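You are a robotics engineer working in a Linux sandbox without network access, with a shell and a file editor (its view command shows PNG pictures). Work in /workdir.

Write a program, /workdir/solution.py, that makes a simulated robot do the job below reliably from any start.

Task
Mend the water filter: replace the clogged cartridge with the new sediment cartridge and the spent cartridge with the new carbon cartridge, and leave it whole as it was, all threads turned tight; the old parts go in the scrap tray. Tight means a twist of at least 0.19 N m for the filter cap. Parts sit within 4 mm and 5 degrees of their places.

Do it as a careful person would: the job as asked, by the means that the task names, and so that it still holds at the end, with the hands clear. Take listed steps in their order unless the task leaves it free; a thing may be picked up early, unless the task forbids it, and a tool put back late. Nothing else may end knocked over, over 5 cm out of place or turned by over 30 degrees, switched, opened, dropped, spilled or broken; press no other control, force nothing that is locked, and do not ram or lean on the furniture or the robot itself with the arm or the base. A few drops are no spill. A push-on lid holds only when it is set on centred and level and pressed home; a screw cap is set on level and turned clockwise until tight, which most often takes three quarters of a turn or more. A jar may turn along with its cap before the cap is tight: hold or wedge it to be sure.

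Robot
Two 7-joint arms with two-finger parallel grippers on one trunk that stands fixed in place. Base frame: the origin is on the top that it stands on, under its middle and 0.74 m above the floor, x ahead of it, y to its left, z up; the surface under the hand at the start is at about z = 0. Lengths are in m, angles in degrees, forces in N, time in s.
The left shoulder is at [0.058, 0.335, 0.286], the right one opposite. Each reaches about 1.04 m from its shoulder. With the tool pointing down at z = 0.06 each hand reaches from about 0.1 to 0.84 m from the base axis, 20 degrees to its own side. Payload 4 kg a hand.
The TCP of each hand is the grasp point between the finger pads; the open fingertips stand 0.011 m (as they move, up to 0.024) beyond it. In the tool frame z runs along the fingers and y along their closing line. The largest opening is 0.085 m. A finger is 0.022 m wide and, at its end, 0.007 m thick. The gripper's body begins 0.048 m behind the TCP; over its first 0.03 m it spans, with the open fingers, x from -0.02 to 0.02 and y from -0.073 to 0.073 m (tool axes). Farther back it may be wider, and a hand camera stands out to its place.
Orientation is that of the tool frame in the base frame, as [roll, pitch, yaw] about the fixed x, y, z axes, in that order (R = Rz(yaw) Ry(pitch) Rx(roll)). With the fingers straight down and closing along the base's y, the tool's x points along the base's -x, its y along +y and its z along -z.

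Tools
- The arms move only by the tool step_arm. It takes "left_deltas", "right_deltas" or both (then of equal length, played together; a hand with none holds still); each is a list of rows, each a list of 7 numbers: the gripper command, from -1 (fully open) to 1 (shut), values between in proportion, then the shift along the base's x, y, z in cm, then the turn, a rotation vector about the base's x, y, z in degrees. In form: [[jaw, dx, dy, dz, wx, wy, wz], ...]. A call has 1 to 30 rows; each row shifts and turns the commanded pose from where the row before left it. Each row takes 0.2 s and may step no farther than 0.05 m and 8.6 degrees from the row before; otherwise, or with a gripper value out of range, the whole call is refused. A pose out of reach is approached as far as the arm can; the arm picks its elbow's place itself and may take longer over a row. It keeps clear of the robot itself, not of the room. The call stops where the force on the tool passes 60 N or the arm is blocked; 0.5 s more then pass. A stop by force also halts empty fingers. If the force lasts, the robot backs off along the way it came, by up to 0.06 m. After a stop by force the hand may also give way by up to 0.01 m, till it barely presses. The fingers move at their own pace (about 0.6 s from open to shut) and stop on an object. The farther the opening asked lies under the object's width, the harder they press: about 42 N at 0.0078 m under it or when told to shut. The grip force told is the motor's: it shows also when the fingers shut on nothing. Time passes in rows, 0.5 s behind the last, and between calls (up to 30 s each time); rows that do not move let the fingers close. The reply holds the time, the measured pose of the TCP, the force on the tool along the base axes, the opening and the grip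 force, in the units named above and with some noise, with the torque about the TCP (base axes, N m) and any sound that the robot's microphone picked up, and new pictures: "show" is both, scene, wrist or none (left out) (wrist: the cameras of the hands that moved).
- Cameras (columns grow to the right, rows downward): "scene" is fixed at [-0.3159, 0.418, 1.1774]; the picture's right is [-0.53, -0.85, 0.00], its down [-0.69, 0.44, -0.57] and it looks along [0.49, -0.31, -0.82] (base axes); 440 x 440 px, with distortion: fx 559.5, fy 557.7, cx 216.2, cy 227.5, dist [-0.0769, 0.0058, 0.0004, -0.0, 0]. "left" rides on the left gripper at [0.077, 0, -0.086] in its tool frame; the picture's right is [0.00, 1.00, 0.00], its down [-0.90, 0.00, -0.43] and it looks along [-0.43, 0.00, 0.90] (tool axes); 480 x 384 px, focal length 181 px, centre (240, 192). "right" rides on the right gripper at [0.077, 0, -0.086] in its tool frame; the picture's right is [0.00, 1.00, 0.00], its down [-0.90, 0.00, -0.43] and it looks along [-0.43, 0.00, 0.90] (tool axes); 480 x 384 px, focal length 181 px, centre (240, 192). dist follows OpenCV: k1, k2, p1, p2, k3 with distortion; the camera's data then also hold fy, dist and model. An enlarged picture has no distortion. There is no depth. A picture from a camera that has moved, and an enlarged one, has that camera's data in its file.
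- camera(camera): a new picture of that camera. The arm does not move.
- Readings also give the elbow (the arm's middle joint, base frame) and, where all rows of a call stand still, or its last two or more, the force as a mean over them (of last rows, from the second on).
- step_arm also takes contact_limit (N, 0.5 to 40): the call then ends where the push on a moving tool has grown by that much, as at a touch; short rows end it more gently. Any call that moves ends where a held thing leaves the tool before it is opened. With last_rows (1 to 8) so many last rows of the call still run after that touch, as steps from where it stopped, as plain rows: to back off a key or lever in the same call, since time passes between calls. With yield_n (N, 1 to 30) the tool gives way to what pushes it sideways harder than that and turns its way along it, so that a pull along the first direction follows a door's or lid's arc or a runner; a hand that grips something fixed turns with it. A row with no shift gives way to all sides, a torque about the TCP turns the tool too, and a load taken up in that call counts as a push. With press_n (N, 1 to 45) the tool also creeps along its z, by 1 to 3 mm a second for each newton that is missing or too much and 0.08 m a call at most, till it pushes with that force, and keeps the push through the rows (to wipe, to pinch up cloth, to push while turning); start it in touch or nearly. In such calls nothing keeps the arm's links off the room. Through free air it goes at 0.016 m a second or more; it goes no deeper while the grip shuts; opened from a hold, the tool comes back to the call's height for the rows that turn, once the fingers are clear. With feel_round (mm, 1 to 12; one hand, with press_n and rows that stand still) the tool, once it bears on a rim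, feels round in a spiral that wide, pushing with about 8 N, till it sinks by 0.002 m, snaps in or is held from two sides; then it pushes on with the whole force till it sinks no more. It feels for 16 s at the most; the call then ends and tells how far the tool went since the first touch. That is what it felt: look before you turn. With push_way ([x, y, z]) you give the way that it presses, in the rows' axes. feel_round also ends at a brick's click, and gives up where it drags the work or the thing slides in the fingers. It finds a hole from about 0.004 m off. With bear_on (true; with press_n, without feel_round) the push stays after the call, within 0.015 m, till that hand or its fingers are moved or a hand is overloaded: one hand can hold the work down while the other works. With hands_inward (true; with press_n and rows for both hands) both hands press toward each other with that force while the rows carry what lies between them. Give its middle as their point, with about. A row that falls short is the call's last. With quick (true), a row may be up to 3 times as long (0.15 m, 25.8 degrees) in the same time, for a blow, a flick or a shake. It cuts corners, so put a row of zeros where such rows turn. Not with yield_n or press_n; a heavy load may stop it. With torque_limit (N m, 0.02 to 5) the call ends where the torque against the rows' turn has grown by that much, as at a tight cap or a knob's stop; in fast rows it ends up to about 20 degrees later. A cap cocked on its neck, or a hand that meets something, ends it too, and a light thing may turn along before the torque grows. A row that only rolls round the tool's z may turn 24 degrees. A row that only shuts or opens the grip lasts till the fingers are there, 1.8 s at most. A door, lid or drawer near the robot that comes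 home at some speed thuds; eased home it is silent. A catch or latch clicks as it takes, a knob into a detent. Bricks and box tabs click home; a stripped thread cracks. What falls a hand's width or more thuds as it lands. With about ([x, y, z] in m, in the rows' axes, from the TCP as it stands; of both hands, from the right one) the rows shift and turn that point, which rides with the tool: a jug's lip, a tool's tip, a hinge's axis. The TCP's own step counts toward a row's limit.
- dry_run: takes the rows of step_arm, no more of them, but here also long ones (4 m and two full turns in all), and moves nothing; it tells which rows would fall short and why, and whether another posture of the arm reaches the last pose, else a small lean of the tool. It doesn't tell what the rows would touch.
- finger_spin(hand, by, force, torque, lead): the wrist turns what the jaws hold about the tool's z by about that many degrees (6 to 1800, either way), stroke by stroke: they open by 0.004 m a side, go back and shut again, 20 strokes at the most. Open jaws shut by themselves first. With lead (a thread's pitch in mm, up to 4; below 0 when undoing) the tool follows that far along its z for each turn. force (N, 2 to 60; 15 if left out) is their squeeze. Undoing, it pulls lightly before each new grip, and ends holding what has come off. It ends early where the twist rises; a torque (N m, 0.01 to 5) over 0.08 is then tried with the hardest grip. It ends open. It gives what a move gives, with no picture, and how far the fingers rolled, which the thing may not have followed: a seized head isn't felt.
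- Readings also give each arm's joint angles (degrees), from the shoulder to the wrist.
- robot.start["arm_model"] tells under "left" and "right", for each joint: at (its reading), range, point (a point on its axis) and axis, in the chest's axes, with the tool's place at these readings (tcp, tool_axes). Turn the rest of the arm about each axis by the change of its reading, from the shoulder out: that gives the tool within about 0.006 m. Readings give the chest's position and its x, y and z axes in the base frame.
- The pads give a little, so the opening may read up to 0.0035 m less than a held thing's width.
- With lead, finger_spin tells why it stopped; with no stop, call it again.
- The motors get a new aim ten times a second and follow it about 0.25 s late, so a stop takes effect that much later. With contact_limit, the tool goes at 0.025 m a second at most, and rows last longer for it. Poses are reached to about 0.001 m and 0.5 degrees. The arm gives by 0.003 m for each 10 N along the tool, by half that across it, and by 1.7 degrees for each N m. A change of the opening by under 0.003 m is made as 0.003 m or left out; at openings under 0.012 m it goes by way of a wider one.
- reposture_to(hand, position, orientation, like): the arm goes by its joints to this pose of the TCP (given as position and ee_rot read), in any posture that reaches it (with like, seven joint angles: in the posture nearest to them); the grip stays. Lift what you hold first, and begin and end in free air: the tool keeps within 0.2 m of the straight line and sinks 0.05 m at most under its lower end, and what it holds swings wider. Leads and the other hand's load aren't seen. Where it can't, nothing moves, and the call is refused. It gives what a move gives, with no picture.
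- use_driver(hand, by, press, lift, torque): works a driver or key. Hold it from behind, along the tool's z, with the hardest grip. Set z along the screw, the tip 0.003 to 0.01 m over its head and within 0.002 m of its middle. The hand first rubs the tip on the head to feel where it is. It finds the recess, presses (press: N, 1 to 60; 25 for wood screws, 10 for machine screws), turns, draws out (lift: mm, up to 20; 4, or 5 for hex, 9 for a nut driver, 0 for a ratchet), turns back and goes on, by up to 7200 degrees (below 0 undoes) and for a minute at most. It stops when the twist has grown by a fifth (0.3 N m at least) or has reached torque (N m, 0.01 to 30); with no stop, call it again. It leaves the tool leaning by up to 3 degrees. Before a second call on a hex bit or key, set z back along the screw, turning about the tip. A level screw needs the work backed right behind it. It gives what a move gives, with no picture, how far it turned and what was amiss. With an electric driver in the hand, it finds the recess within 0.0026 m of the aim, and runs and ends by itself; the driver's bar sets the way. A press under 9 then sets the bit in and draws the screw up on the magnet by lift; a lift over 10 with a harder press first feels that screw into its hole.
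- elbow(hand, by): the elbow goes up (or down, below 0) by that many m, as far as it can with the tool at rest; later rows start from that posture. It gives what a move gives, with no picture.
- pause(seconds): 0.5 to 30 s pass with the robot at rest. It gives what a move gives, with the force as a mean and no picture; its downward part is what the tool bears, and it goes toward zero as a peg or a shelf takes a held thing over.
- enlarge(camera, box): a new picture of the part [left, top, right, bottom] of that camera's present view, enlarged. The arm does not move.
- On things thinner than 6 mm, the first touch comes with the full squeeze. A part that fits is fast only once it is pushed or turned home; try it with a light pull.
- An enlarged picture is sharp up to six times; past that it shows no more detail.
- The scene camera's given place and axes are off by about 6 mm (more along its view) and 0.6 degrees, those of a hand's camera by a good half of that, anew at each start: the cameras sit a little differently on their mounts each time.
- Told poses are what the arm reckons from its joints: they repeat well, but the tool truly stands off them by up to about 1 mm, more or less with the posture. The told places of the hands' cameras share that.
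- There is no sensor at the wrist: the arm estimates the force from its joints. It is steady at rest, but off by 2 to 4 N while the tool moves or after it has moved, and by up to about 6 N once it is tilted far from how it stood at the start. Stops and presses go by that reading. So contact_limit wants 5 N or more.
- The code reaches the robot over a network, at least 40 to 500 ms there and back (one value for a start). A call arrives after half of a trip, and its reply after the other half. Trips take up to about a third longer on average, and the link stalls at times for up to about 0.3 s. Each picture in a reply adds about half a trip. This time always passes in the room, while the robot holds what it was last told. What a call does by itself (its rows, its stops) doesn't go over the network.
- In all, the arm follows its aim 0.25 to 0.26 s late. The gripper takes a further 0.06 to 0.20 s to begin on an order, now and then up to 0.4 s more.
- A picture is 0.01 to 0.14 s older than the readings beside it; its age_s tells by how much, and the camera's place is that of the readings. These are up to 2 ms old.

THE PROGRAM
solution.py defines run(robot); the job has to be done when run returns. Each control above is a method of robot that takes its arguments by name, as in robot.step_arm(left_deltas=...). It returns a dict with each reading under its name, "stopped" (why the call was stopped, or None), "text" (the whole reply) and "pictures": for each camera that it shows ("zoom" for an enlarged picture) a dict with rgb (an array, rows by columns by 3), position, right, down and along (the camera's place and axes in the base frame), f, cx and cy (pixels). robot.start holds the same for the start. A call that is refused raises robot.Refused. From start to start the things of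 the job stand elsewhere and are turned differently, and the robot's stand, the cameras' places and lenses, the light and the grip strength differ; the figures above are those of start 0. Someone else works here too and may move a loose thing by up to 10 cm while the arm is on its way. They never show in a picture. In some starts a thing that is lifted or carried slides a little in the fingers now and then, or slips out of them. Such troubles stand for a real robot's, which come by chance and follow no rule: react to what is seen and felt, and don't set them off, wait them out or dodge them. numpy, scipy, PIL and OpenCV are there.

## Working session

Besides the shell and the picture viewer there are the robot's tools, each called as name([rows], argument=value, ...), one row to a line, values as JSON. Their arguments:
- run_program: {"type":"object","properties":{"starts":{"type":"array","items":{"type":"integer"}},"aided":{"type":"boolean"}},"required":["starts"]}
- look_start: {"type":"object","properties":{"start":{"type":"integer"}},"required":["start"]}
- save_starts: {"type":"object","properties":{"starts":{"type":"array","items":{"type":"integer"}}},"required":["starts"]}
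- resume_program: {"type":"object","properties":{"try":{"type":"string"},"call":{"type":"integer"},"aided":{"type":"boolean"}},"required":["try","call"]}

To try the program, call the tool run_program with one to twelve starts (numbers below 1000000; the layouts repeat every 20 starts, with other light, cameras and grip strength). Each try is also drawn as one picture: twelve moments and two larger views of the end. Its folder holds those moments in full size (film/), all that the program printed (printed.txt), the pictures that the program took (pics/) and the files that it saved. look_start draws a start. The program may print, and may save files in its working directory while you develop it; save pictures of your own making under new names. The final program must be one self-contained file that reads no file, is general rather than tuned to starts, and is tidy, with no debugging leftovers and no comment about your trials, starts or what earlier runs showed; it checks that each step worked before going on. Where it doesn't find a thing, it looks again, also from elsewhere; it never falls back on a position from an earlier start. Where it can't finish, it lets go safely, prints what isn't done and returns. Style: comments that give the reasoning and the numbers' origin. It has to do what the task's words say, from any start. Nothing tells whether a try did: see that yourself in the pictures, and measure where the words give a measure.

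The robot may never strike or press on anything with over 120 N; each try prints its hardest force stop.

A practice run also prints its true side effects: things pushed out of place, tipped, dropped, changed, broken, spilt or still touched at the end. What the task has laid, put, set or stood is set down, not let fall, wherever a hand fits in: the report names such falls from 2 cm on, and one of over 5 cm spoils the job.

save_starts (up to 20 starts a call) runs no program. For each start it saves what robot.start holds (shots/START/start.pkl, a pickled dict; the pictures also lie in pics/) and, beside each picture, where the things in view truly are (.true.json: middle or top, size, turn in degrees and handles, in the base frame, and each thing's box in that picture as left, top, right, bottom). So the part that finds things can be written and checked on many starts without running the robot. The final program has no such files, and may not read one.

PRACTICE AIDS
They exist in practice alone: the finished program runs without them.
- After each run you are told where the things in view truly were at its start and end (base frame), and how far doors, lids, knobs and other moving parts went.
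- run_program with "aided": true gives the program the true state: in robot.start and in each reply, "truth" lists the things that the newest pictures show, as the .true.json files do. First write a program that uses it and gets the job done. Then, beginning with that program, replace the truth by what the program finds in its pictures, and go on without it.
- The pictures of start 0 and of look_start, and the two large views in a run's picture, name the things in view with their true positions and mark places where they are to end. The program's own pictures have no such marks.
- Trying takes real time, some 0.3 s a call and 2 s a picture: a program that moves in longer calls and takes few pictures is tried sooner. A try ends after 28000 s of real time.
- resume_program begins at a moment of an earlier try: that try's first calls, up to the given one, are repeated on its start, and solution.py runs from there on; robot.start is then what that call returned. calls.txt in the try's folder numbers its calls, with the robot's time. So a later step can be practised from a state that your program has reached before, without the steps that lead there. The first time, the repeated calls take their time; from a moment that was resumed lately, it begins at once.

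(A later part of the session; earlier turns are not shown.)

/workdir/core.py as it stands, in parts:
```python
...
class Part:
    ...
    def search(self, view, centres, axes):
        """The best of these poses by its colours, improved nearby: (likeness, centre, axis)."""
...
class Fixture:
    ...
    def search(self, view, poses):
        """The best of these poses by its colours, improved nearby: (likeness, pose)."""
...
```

View /tmp/a.png

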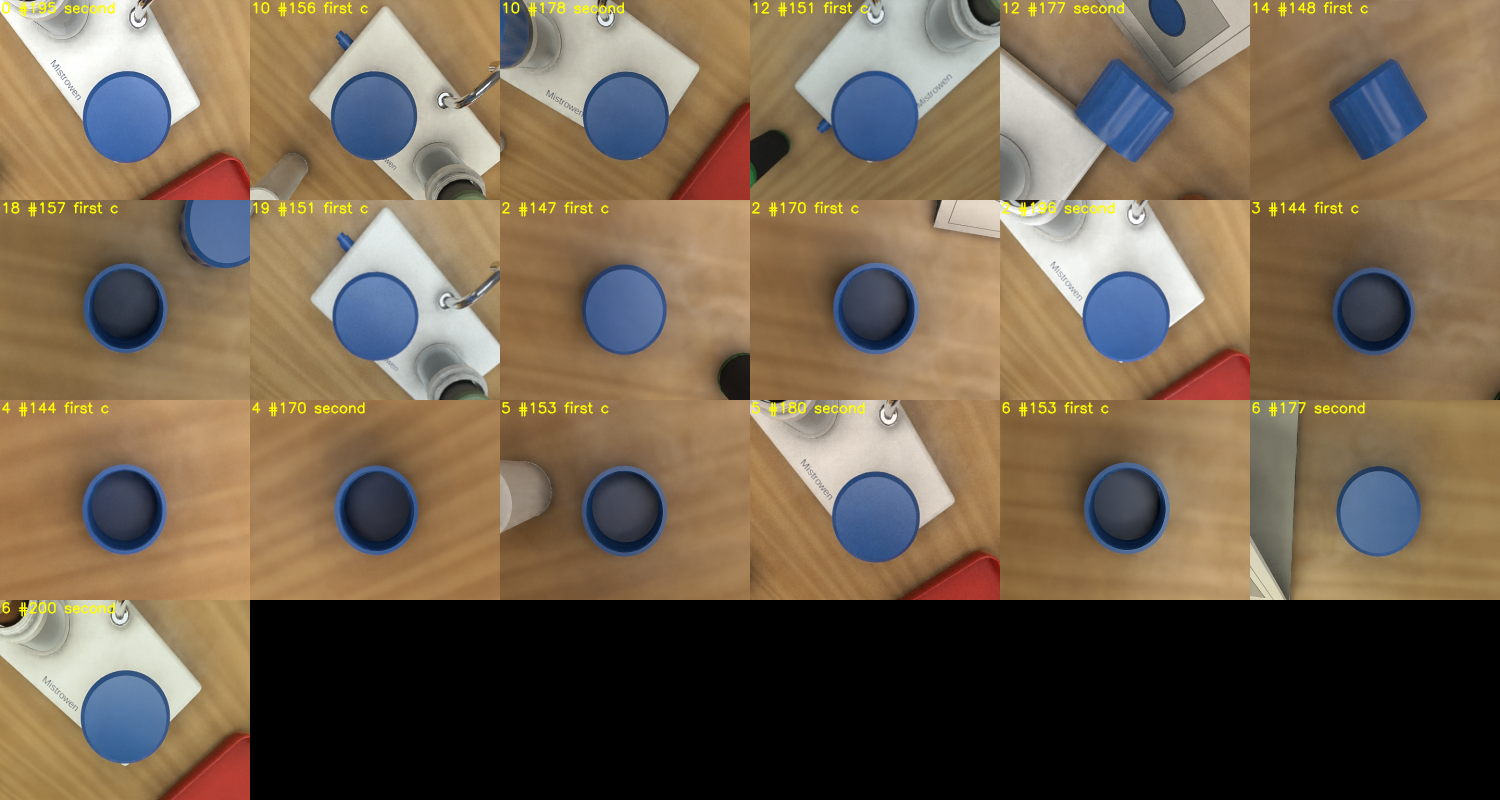

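View /tmp/b.png

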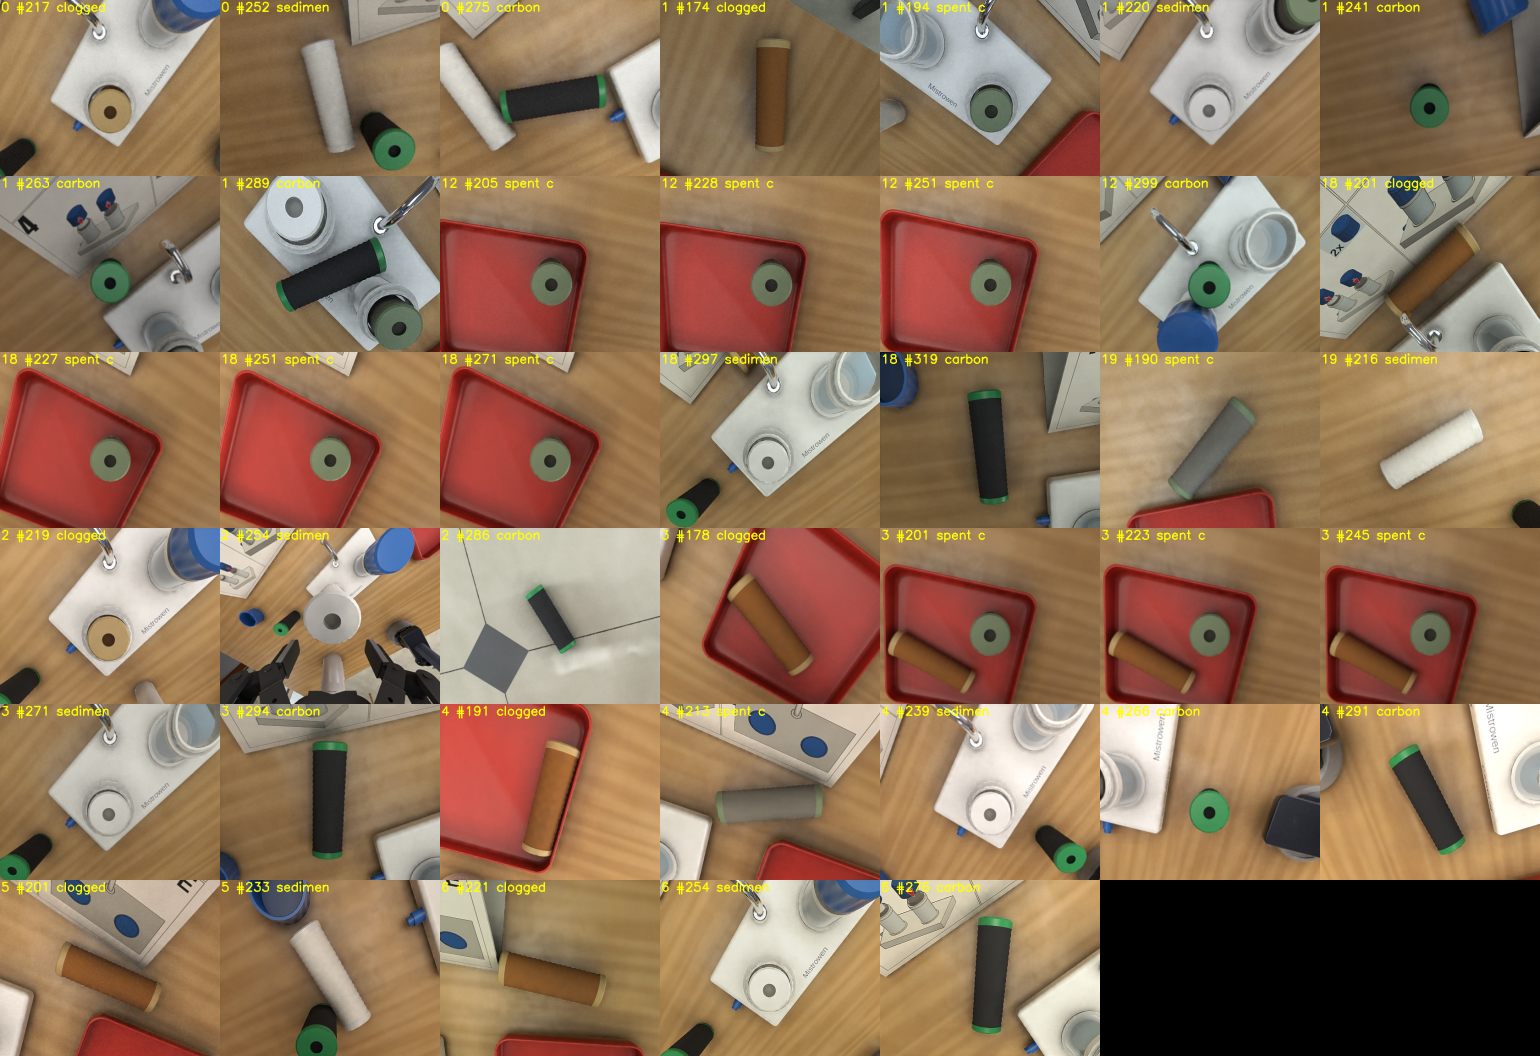

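```bash
cd /workdir/runs && grep -v step_arm 015_start0/trace.txt | sed -n 1,32p | cut -c1-200; for s in 1 3 19; do echo == $s; grep -v step_arm 015_start$s/trace.txt | grep -i 'second cap\|INJECT\|TRACK.*cap' | cut -c1-200 | sed -n 8,22p; done
```

```text
   0.0 #0 ===== find the things
   0.0 #0   TRACK leaflet None -> [0.5452 0.0391 4.8276]  cpu 0.3
   0.0 #0   TRACK leaflet [0.5452 0.0391 4.8276] -> [0.5407 0.0435 6.    ]  cpu 0.2
   0.0 #0 look_round 
   0.0 #0 park right
  10.9 #4      reposture_to r [0.2999, -0.6498, 0.38] [-179.9, 0.1, -52.5] F [1.3, 0.0, 1.0] Tz -0.11 op 0.0853 [-52, 12, 2, 80, 0, 89, 1]  
  17.5 #7   TRACK filter None -> [ 0.248  0.003 -4.   ]  cpu 0.2
  17.5 #7   TRACK tray None -> [ 0.249 -0.292  0.   ]  cpu 0.2
  17.5 #7   TRACK sediment cartridge None -> [0.246  0.2635 0.0625] (array([0., 0., 1.]), 'err [-5.0, -1.5, -0.5] tilt 0') cpu 0.2
  17.5 #7   TRACK carbon cartridge None -> [0.33   0.2273 0.0625] (array([0., 0., 1.]), 'err [-2.0, 6.3, -0.5] tilt 0') cpu 0.2
  17.5 #7 ===== calibrate the right camera
  17.5 #7 calibrate right
  17.5 #7 park left
  22.9 #9      reposture_to l [0.2996, 0.6503, 0.3796] [180.0, -0.1, 52.5] F [-1.3, 1.1, 0.3] Tz 0.07 op 0.0853 [-54, 12, 0, 80, 0, 88, 1]  
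  30.3 #12   TRACK sediment cartridge [0.246  0.2635 0.0625] -> [0.254  0.2776 0.0625] (array([0., 0., 1.]), 'err [3.0, 12.6, -0.5] tilt 0') cpu 0.1
  30.3 #13   -> fit     q 0.92 [255.0, -53.2, 156.2] [0. 0. 1.]
  30.3 #13 park left
  37.2 #16   TRACK filter [0.2555 0.0033 3.4238] -> [ 0.259 -0.004  0.   ]  cpu 0.1
  37.2 #17   -> fit     q 0.95 [259.9, -59.8, 155.9] [0. 0. 1.]
  37.2 #17 park left
  44.6 #22   -> fit     q 0.53 [250.2, -52.0, 146.4] [0. 0. 1.]
  44.6 #22 !!!!! TROUBLE the second cap is not where it was
  44.6 #22 back_off 
  47.6 #24 calibrate right
  47.6 #24 look_round  
  47.6 #24 park right
  55.3 #27      reposture_to r [0.2998, -0.6502, 0.3801] [179.7, 0.0, -52.6] F [1.7, -0.7, 0.0] Tz -0.05 op 0.0853 [-52, 12, 1, 80, 0, 88, 1]  
  60.8 #30   TRACK filter [ 0.2547  0.0013 -4.6479] -> [0.26  0.006 0.   ]  cpu 0.2
  60.8 #30   TRACK sediment cartridge [0.254  0.2776 0.0625] -> [0.248  0.2695 0.0625] (array([0., 0., 1.]), 'err [-3.0, 4.5, -0.5] tilt 0') cpu 0.2
  60.8 #30 park left
  66.6 #32      reposture_to l [0.3004, 0.65, 0.3799] [-180.0, 0.2, 52.4] F [-0.1, -0.7, 0.5] Tz -0.01 op 0.0853 [-51, 12, 3, 80, -1, 89, 2]  
  73.9 #35   TRACK tray [ 0.249 -0.292  0.   ] -> [ 0.2512 -0.2971  0.    ]  cpu 0.1
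== 1
 142.9 #82   -> sight right second cap [355.3, -108.3, 146.0] z 145.9 err [0.3, -0.3, 0.0] tilt 0
 198.6 #106 sight right second cap
 198.6 #108   -> sight right second cap [199.8, 99.9, 23.0] z 22.7 err [0.8, -0.1, 0.0] tilt 0
INJECT first cap
 239.4 #139 reach_for second cap 
 239.4 #139 hover second cap  
 243.9 #141 sight left second cap
 243.9 #143   -> sight left second cap [199.1, 100.2, 23.0] z 22.5 err [0.1, 0.2, 0.0] tilt 0
 249.4 #146 sight left second cap
 249.4 #147   TRACK second cap [0.1991 0.1002 0.023 ] -> [0.136  0.1408 0.023 ] (array([0., 0., 1.]), 'err [9.0, -14.2, 0.0] tilt 0') cpu 0.1
 266.1 #155   TRACK second cap [0.136  0.1408 0.023 ] -> [0.126  0.1569 0.023 ] (array([0., 0., 1.]), 'err [-1.0, 1.9, 0.0] tilt 0') cpu 0.1
INJECT clogged cartridge
INJECT spent cartridge
INJECT sediment cartridge
INJECT carbon cartridge
== 3
 144.9 #80   -> sight right second cap [304.4, -8.4, 146.0] z 146.5 err [-0.6, -0.4, 0.0] tilt 0
 204.4 #105 sight right second cap
 204.4 #107   -> sight right second cap [500.4, -240.6, 23.0] z 23.0 err [-0.6, -0.6, 0.0] tilt 0
INJECT first cap
 254.1 #144 reach_for second cap 
 254.1 #144 hover second cap  
 265.0 #149 sight right second cap
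 265.0 #151   -> sight right second cap [500.5, -240.5, 23.0] z 23.0 err [-0.5, -0.5, 0.0] tilt 0
 269.6 #153 sight right second cap
 269.6 #154   TRACK second cap [ 0.5005 -0.2405  0.023 ] -> [ 0.536  -0.3319  0.023 ] (array([0., 0., 1.]), 'err [5.0, -4.9, 0.0] tilt 0') cpu 0.1
INJECT clogged cartridge
INJECT spent cartridge
INJECT spent cartridge
INJECT spent cartridge
INJECT sediment cartridge
== 19
 170.9 #87   -> sight right second cap [355.1, -158.2, 146.0] z 145.6 err [0.1, -0.2, 0.0] tilt 0
 231.4 #112 sight right second cap
 231.4 #114   -> sight right second cap [459.8, 99.6, 23.0] z 22.5 err [-0.2, -0.4, 0.0] tilt 0
INJECT first cap
 269.1 #151 reach_for second cap 
 269.1 #151 hover second cap  
 273.1 #153 sight right second cap
 273.1 #155   -> sight right second cap [459.4, 99.3, 23.0] z 22.5 err [-0.6, -0.7, 0.0] tilt 0
 278.8 #158 sight right second cap
 278.8 #159   TRACK second cap [0.4594 0.0993 0.023 ] -> [0.474 0.185 0.023] (array([0., 0., 1.]), 'err [-1.0, -5.0, 0.0] tilt 0') cpu 0.1
INJECT spent cartridge
INJECT sediment cartridge
INJECT carbon cartridge
```

```bash
cd /workdir/runs && tail -6 015_start14/trace.txt | cut -c1-200; grep -A4 'hover sediment' 015_start12/trace.txt | cut -c1-200; grep -B3 'hover sediment' 015_start12/trace.txt | cut -c1-200; grep -h -B1 reposture 015_start{14,19,0}/trace.txt | sed 's/F \[.*op//' | cut -c1-150 | head -24; python - <<'E'
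import re,glob,numpy as np
for f in sorted(glob.glob('015*/trace.txt')):
    J={'l':[],'r':[]}
    for l in open(f):
        m=re.search(r' ([lr]) \[.* op \S+ (\[.*?\])',l)
        if m: J[m[1]].append(eval(m[2]))
    print(f[4:11],*[(k,np.min(v,0).tolist(),np.max(v,0).tolist()) for k,v in J.items()])
E
```

```text
 339.3 #162      step_arm l [0.3046, -0.1071, 0.24] [179.9, 10.5, -60.9] F [0.0, 0.3, 0.8] Tz -0.24 op 0.0628 [42, 42, -39, 66, 22, 89, -16]  
 340.6 #163      step_arm l [0.3046, -0.1071, 0.24] [179.9, 10.5, -60.9] F [-0.1, 0.3, 0.8] Tz -0.25 op 0.0628 [42, 42, -39, 66, 22, 89, -16]  
 342.2 #164      step_arm l [0.3046, -0.1071, 0.24] [179.9, 10.5, -60.9] F [0.0, 0.2, 0.8] Tz -0.24 op 0.0 [42, 42, -39, 66, 22, 89, -16]  
 342.2 #164 back_off 
 343.9 #165      step_arm l [0.3046, -0.1071, 0.2399] [179.9, 10.6, -60.9] F [0.0, 0.2, 0.8] Tz -0.24 op 0.0852 [42, 42, -39, 66, 22, 89, -16]  
 343.9 #165 park right
 445.6 #251 hover sediment cartridge  
 445.6 #251 park right
 448.8 #252      step_arm r [0.2895, -0.2916, 0.38] [-179.8, -0.2, 10.7] F [-0.8, -1.0, -2.9] Tz -0.06 op 0.0848 [-17, -12, -20, 102, -4, 88, 9]  
 452.2 #253      step_arm r [0.2997, -0.6498, 0.3793] [-179.8, 0.1, -52.2] F [0.9, -0.4, -0.9] Tz -0.03 op 0.0848 [-48, 12, 6, 80, -2, 88, 3]  
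 453.4 #254      reposture_to r [0.2992, -0.6503, 0.3797] [-179.8, 0.0, -52.2] F [0.8, -0.4, -0.4] Tz -0.06 op 0.0848 [-52, 12, 2, 80, -1, 88, 2]  
 443.7 #248      step_arm r [0.2899, -0.2918, 0.3806] [-179.9, -0.2, 10.7] F [0.7, -1.1, 0.6] Tz -0.1 op 0.0848 [-19, -12, -21, 102, -4, 89, 9]  
 445.6 #249      step_arm r [0.2899, -0.2914, 0.2601] [-179.8, -0.1, 10.7] F [0.3, -1.1, -0.5] Tz 0.09 op 0.0848 [-18, -7, -23, 122, -3, 65, 7]  
 445.6 #251 reach_for sediment cartridge 
 445.6 #251 hover sediment cartridge  
   9.7 #3      step_arm r [0.2996, -0.6492, 0.38] [-179.8, 0.2, -52.5]  0.0852 [90, -14, 136, 81, 10, 89, -6]  
  17.1 #4      reposture_to r [0.3, -0.6496, 0.3801] [179.7, 0.0, -52.4]  0.0852 [-52, 12, 1, 80, 0, 89, 1]  
--
  29.2 #8      step_arm l [0.2994, 0.6502, 0.3803] [179.8, 0.0, 52.3]  0.0852 [-30, 12, 31, 80, -6, 89, 8]  
  31.7 #9      reposture_to l [0.2998, 0.6502, 0.3798] [179.9, 0.0, 52.3]  0.0852 [-52, 12, 2, 80, 0, 88, 1]  
--
  64.1 #24      step_arm r [0.2992, -0.6507, 0.3802] [-179.6, 0.3, -52.7]  0.0852 [-44, 12, 12, 80, -3, 89, 4]  
  65.7 #25      reposture_to r [0.3, -0.6502, 0.3801] [179.9, 0.1, -52.7]  0.0852 [-52, 12, 2, 80, 0, 89, 1]  
--
 174.4 #75      step_arm l [0.3002, 0.6503, 0.3793] [-179.9, 0.2, 52.6]  0.0852 [0, 26, 85, 81, -26, 96, 30]  
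 179.2 #76      reposture_to l [0.2995, 0.65, 0.3801] [180.0, -0.2, 52.5]  0.0852 [-52, 12, 2, 80, 0, 88, 1]  
--
 278.5 #125      step_arm r [0.2996, -0.65, 0.3801] [-179.9, 0.1, -52.5]  0.0848 [-59, 12, -7, 79, 1, 89, 0]  
 280.0 #126      reposture_to r [0.2998, -0.6497, 0.3802] [-179.9, 0.1, -52.4]  0.0848 [-55, 12, -2, 80, 0, 89, 1]  
--
   9.3 #3      step_arm l [0.3005, 0.6502, 0.3796] [-179.8, 0.1, 52.4]  0.0852 [-26, 13, 36, 81, -7, 89, 9]  
  11.7 #4      reposture_to l [0.2998, 0.6499, 0.3799] [179.8, 0.2, 52.5]  0.0852 [-52, 12, 1, 80, 0, 89, 1]  
--
  21.7 #8      step_arm r [0.2998, -0.6504, 0.3804] [-179.9, 0.0, -52.6]  0.0852 [100, -13, 149, 81, 6, 89, -3]  
  29.1 #9      reposture_to r [0.2999, -0.65, 0.3797] [-180.0, -0.2, -52.4]  0.0852 [-51, 12, 3, 80, -1, 88, 2]  
--
  55.7 #24      step_arm r [0.2996, -0.6505, 0.3804] [-180.0, 0.3, -52.4]  0.0852 [-45, 12, 11, 80, -2, 89, 3]  
  56.9 #25      reposture_to r [0.2999, -0.6502, 0.3804] [-180.0, 0.2, -52.4]  0.0852 [-51, 12, 3, 80, -1, 89, 2]  
--
start0/ ('l', [-54, -9, -91, 72, -51, 21, -105], [117, 53, 103, 135, 56, 97, 155]) ('r', [-80, -4, -104, 72, -49, 29, -156], [111, 68, 94, 122, 64, 92, 140])
start1/ ('l', [-53, 1, -84, 44, -55, 25, -107], [96, 57, 94, 131, 58, 104, 138]) ('r', [-85, -10, -105, 48, -56, 46, -151], [90, 64, 97, 121, 63, 100, 85])
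start10 ('l', [-76, -4, -81, 35, -11, 22, -108], [40, 50, 48, 127, 49, 105, 144]) ('r', [-82, -3, -104, 75, -62, 38, -153], [93, 68, 99, 121, 65, 96, 146])
start12 ('l', [-65, -10, -93, 70, -54, 20, -148], [102, 54, 110, 136, 56, 110, 113]) ('r', [-99, -12, -103, 68, -60, 36, -153], [102, 66, 98, 129, 65, 97, 84])
start14 ('l', [-52, -7, -87, 66, -56, 24, -108], [104, 57, 98, 134, 58, 96, 138]) ('r', [-59, -31, -106, 79, -48, 44, -154], [125, 68, 136, 123, 64, 96, 130])
start18 ('l', [-52, -17, -93, 65, -50, 21, -149], [122, 56, 114, 139, 58, 97, 148]) ('r', [-53, -17, -61, 51, -15, 34, -142], [59, 42, 64, 135, 26, 100, 132])
start19 ('l', [-76, -18, -82, 35, -12, 33, -108], [46, 50, 36, 140, 49, 108, 136]) ('r', [-68, -13, -104, 55, -62, 26, -155], [139, 68, 149, 129, 65, 96, 95])
start2/ ('l', [-69, -38, -99, 63, -53, 18, -102], [122, 60, 123, 139, 60, 104, 122]) ('r', [-136, -1, -102, 57, -60, 38, -153], [102, 66, 98, 112, 65, 97, 94])
start3/ ('l', [-61, -15, -90, 79, -50, 24, -102], [106, 51, 104, 137, 54, 93, 114]) ('r', [-99, -18, -102, 68, -60, 35, -153], [102, 66, 98, 130, 65, 96, 99])
start4/ ('l', [-62, -10, -92, 66, -49, 21, -108], [115, 59, 93, 136, 60, 112, 94]) ('r', [-98, -47, -107, 78, -45, 26, -154], [128, 63, 96, 130, 60, 110, 87])
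start5/ ('l', [-75, -22, -90, 79, -51, 20, -104], [118, 52, 101, 140, 55, 98, 147]) ('r', [-80, -11, -105, 73, -49, 26, -156], [112, 69, 94, 122, 64, 92, 140])
start6/ ('l', [-68, -17, -86, 72, -56, 27, -109], [105, 56, 95, 139, 57, 94, 97]) ('r', [-79, -4, -104, 71, -49, 33, -154], [100, 66, 94, 122, 63, 96, 145])
```

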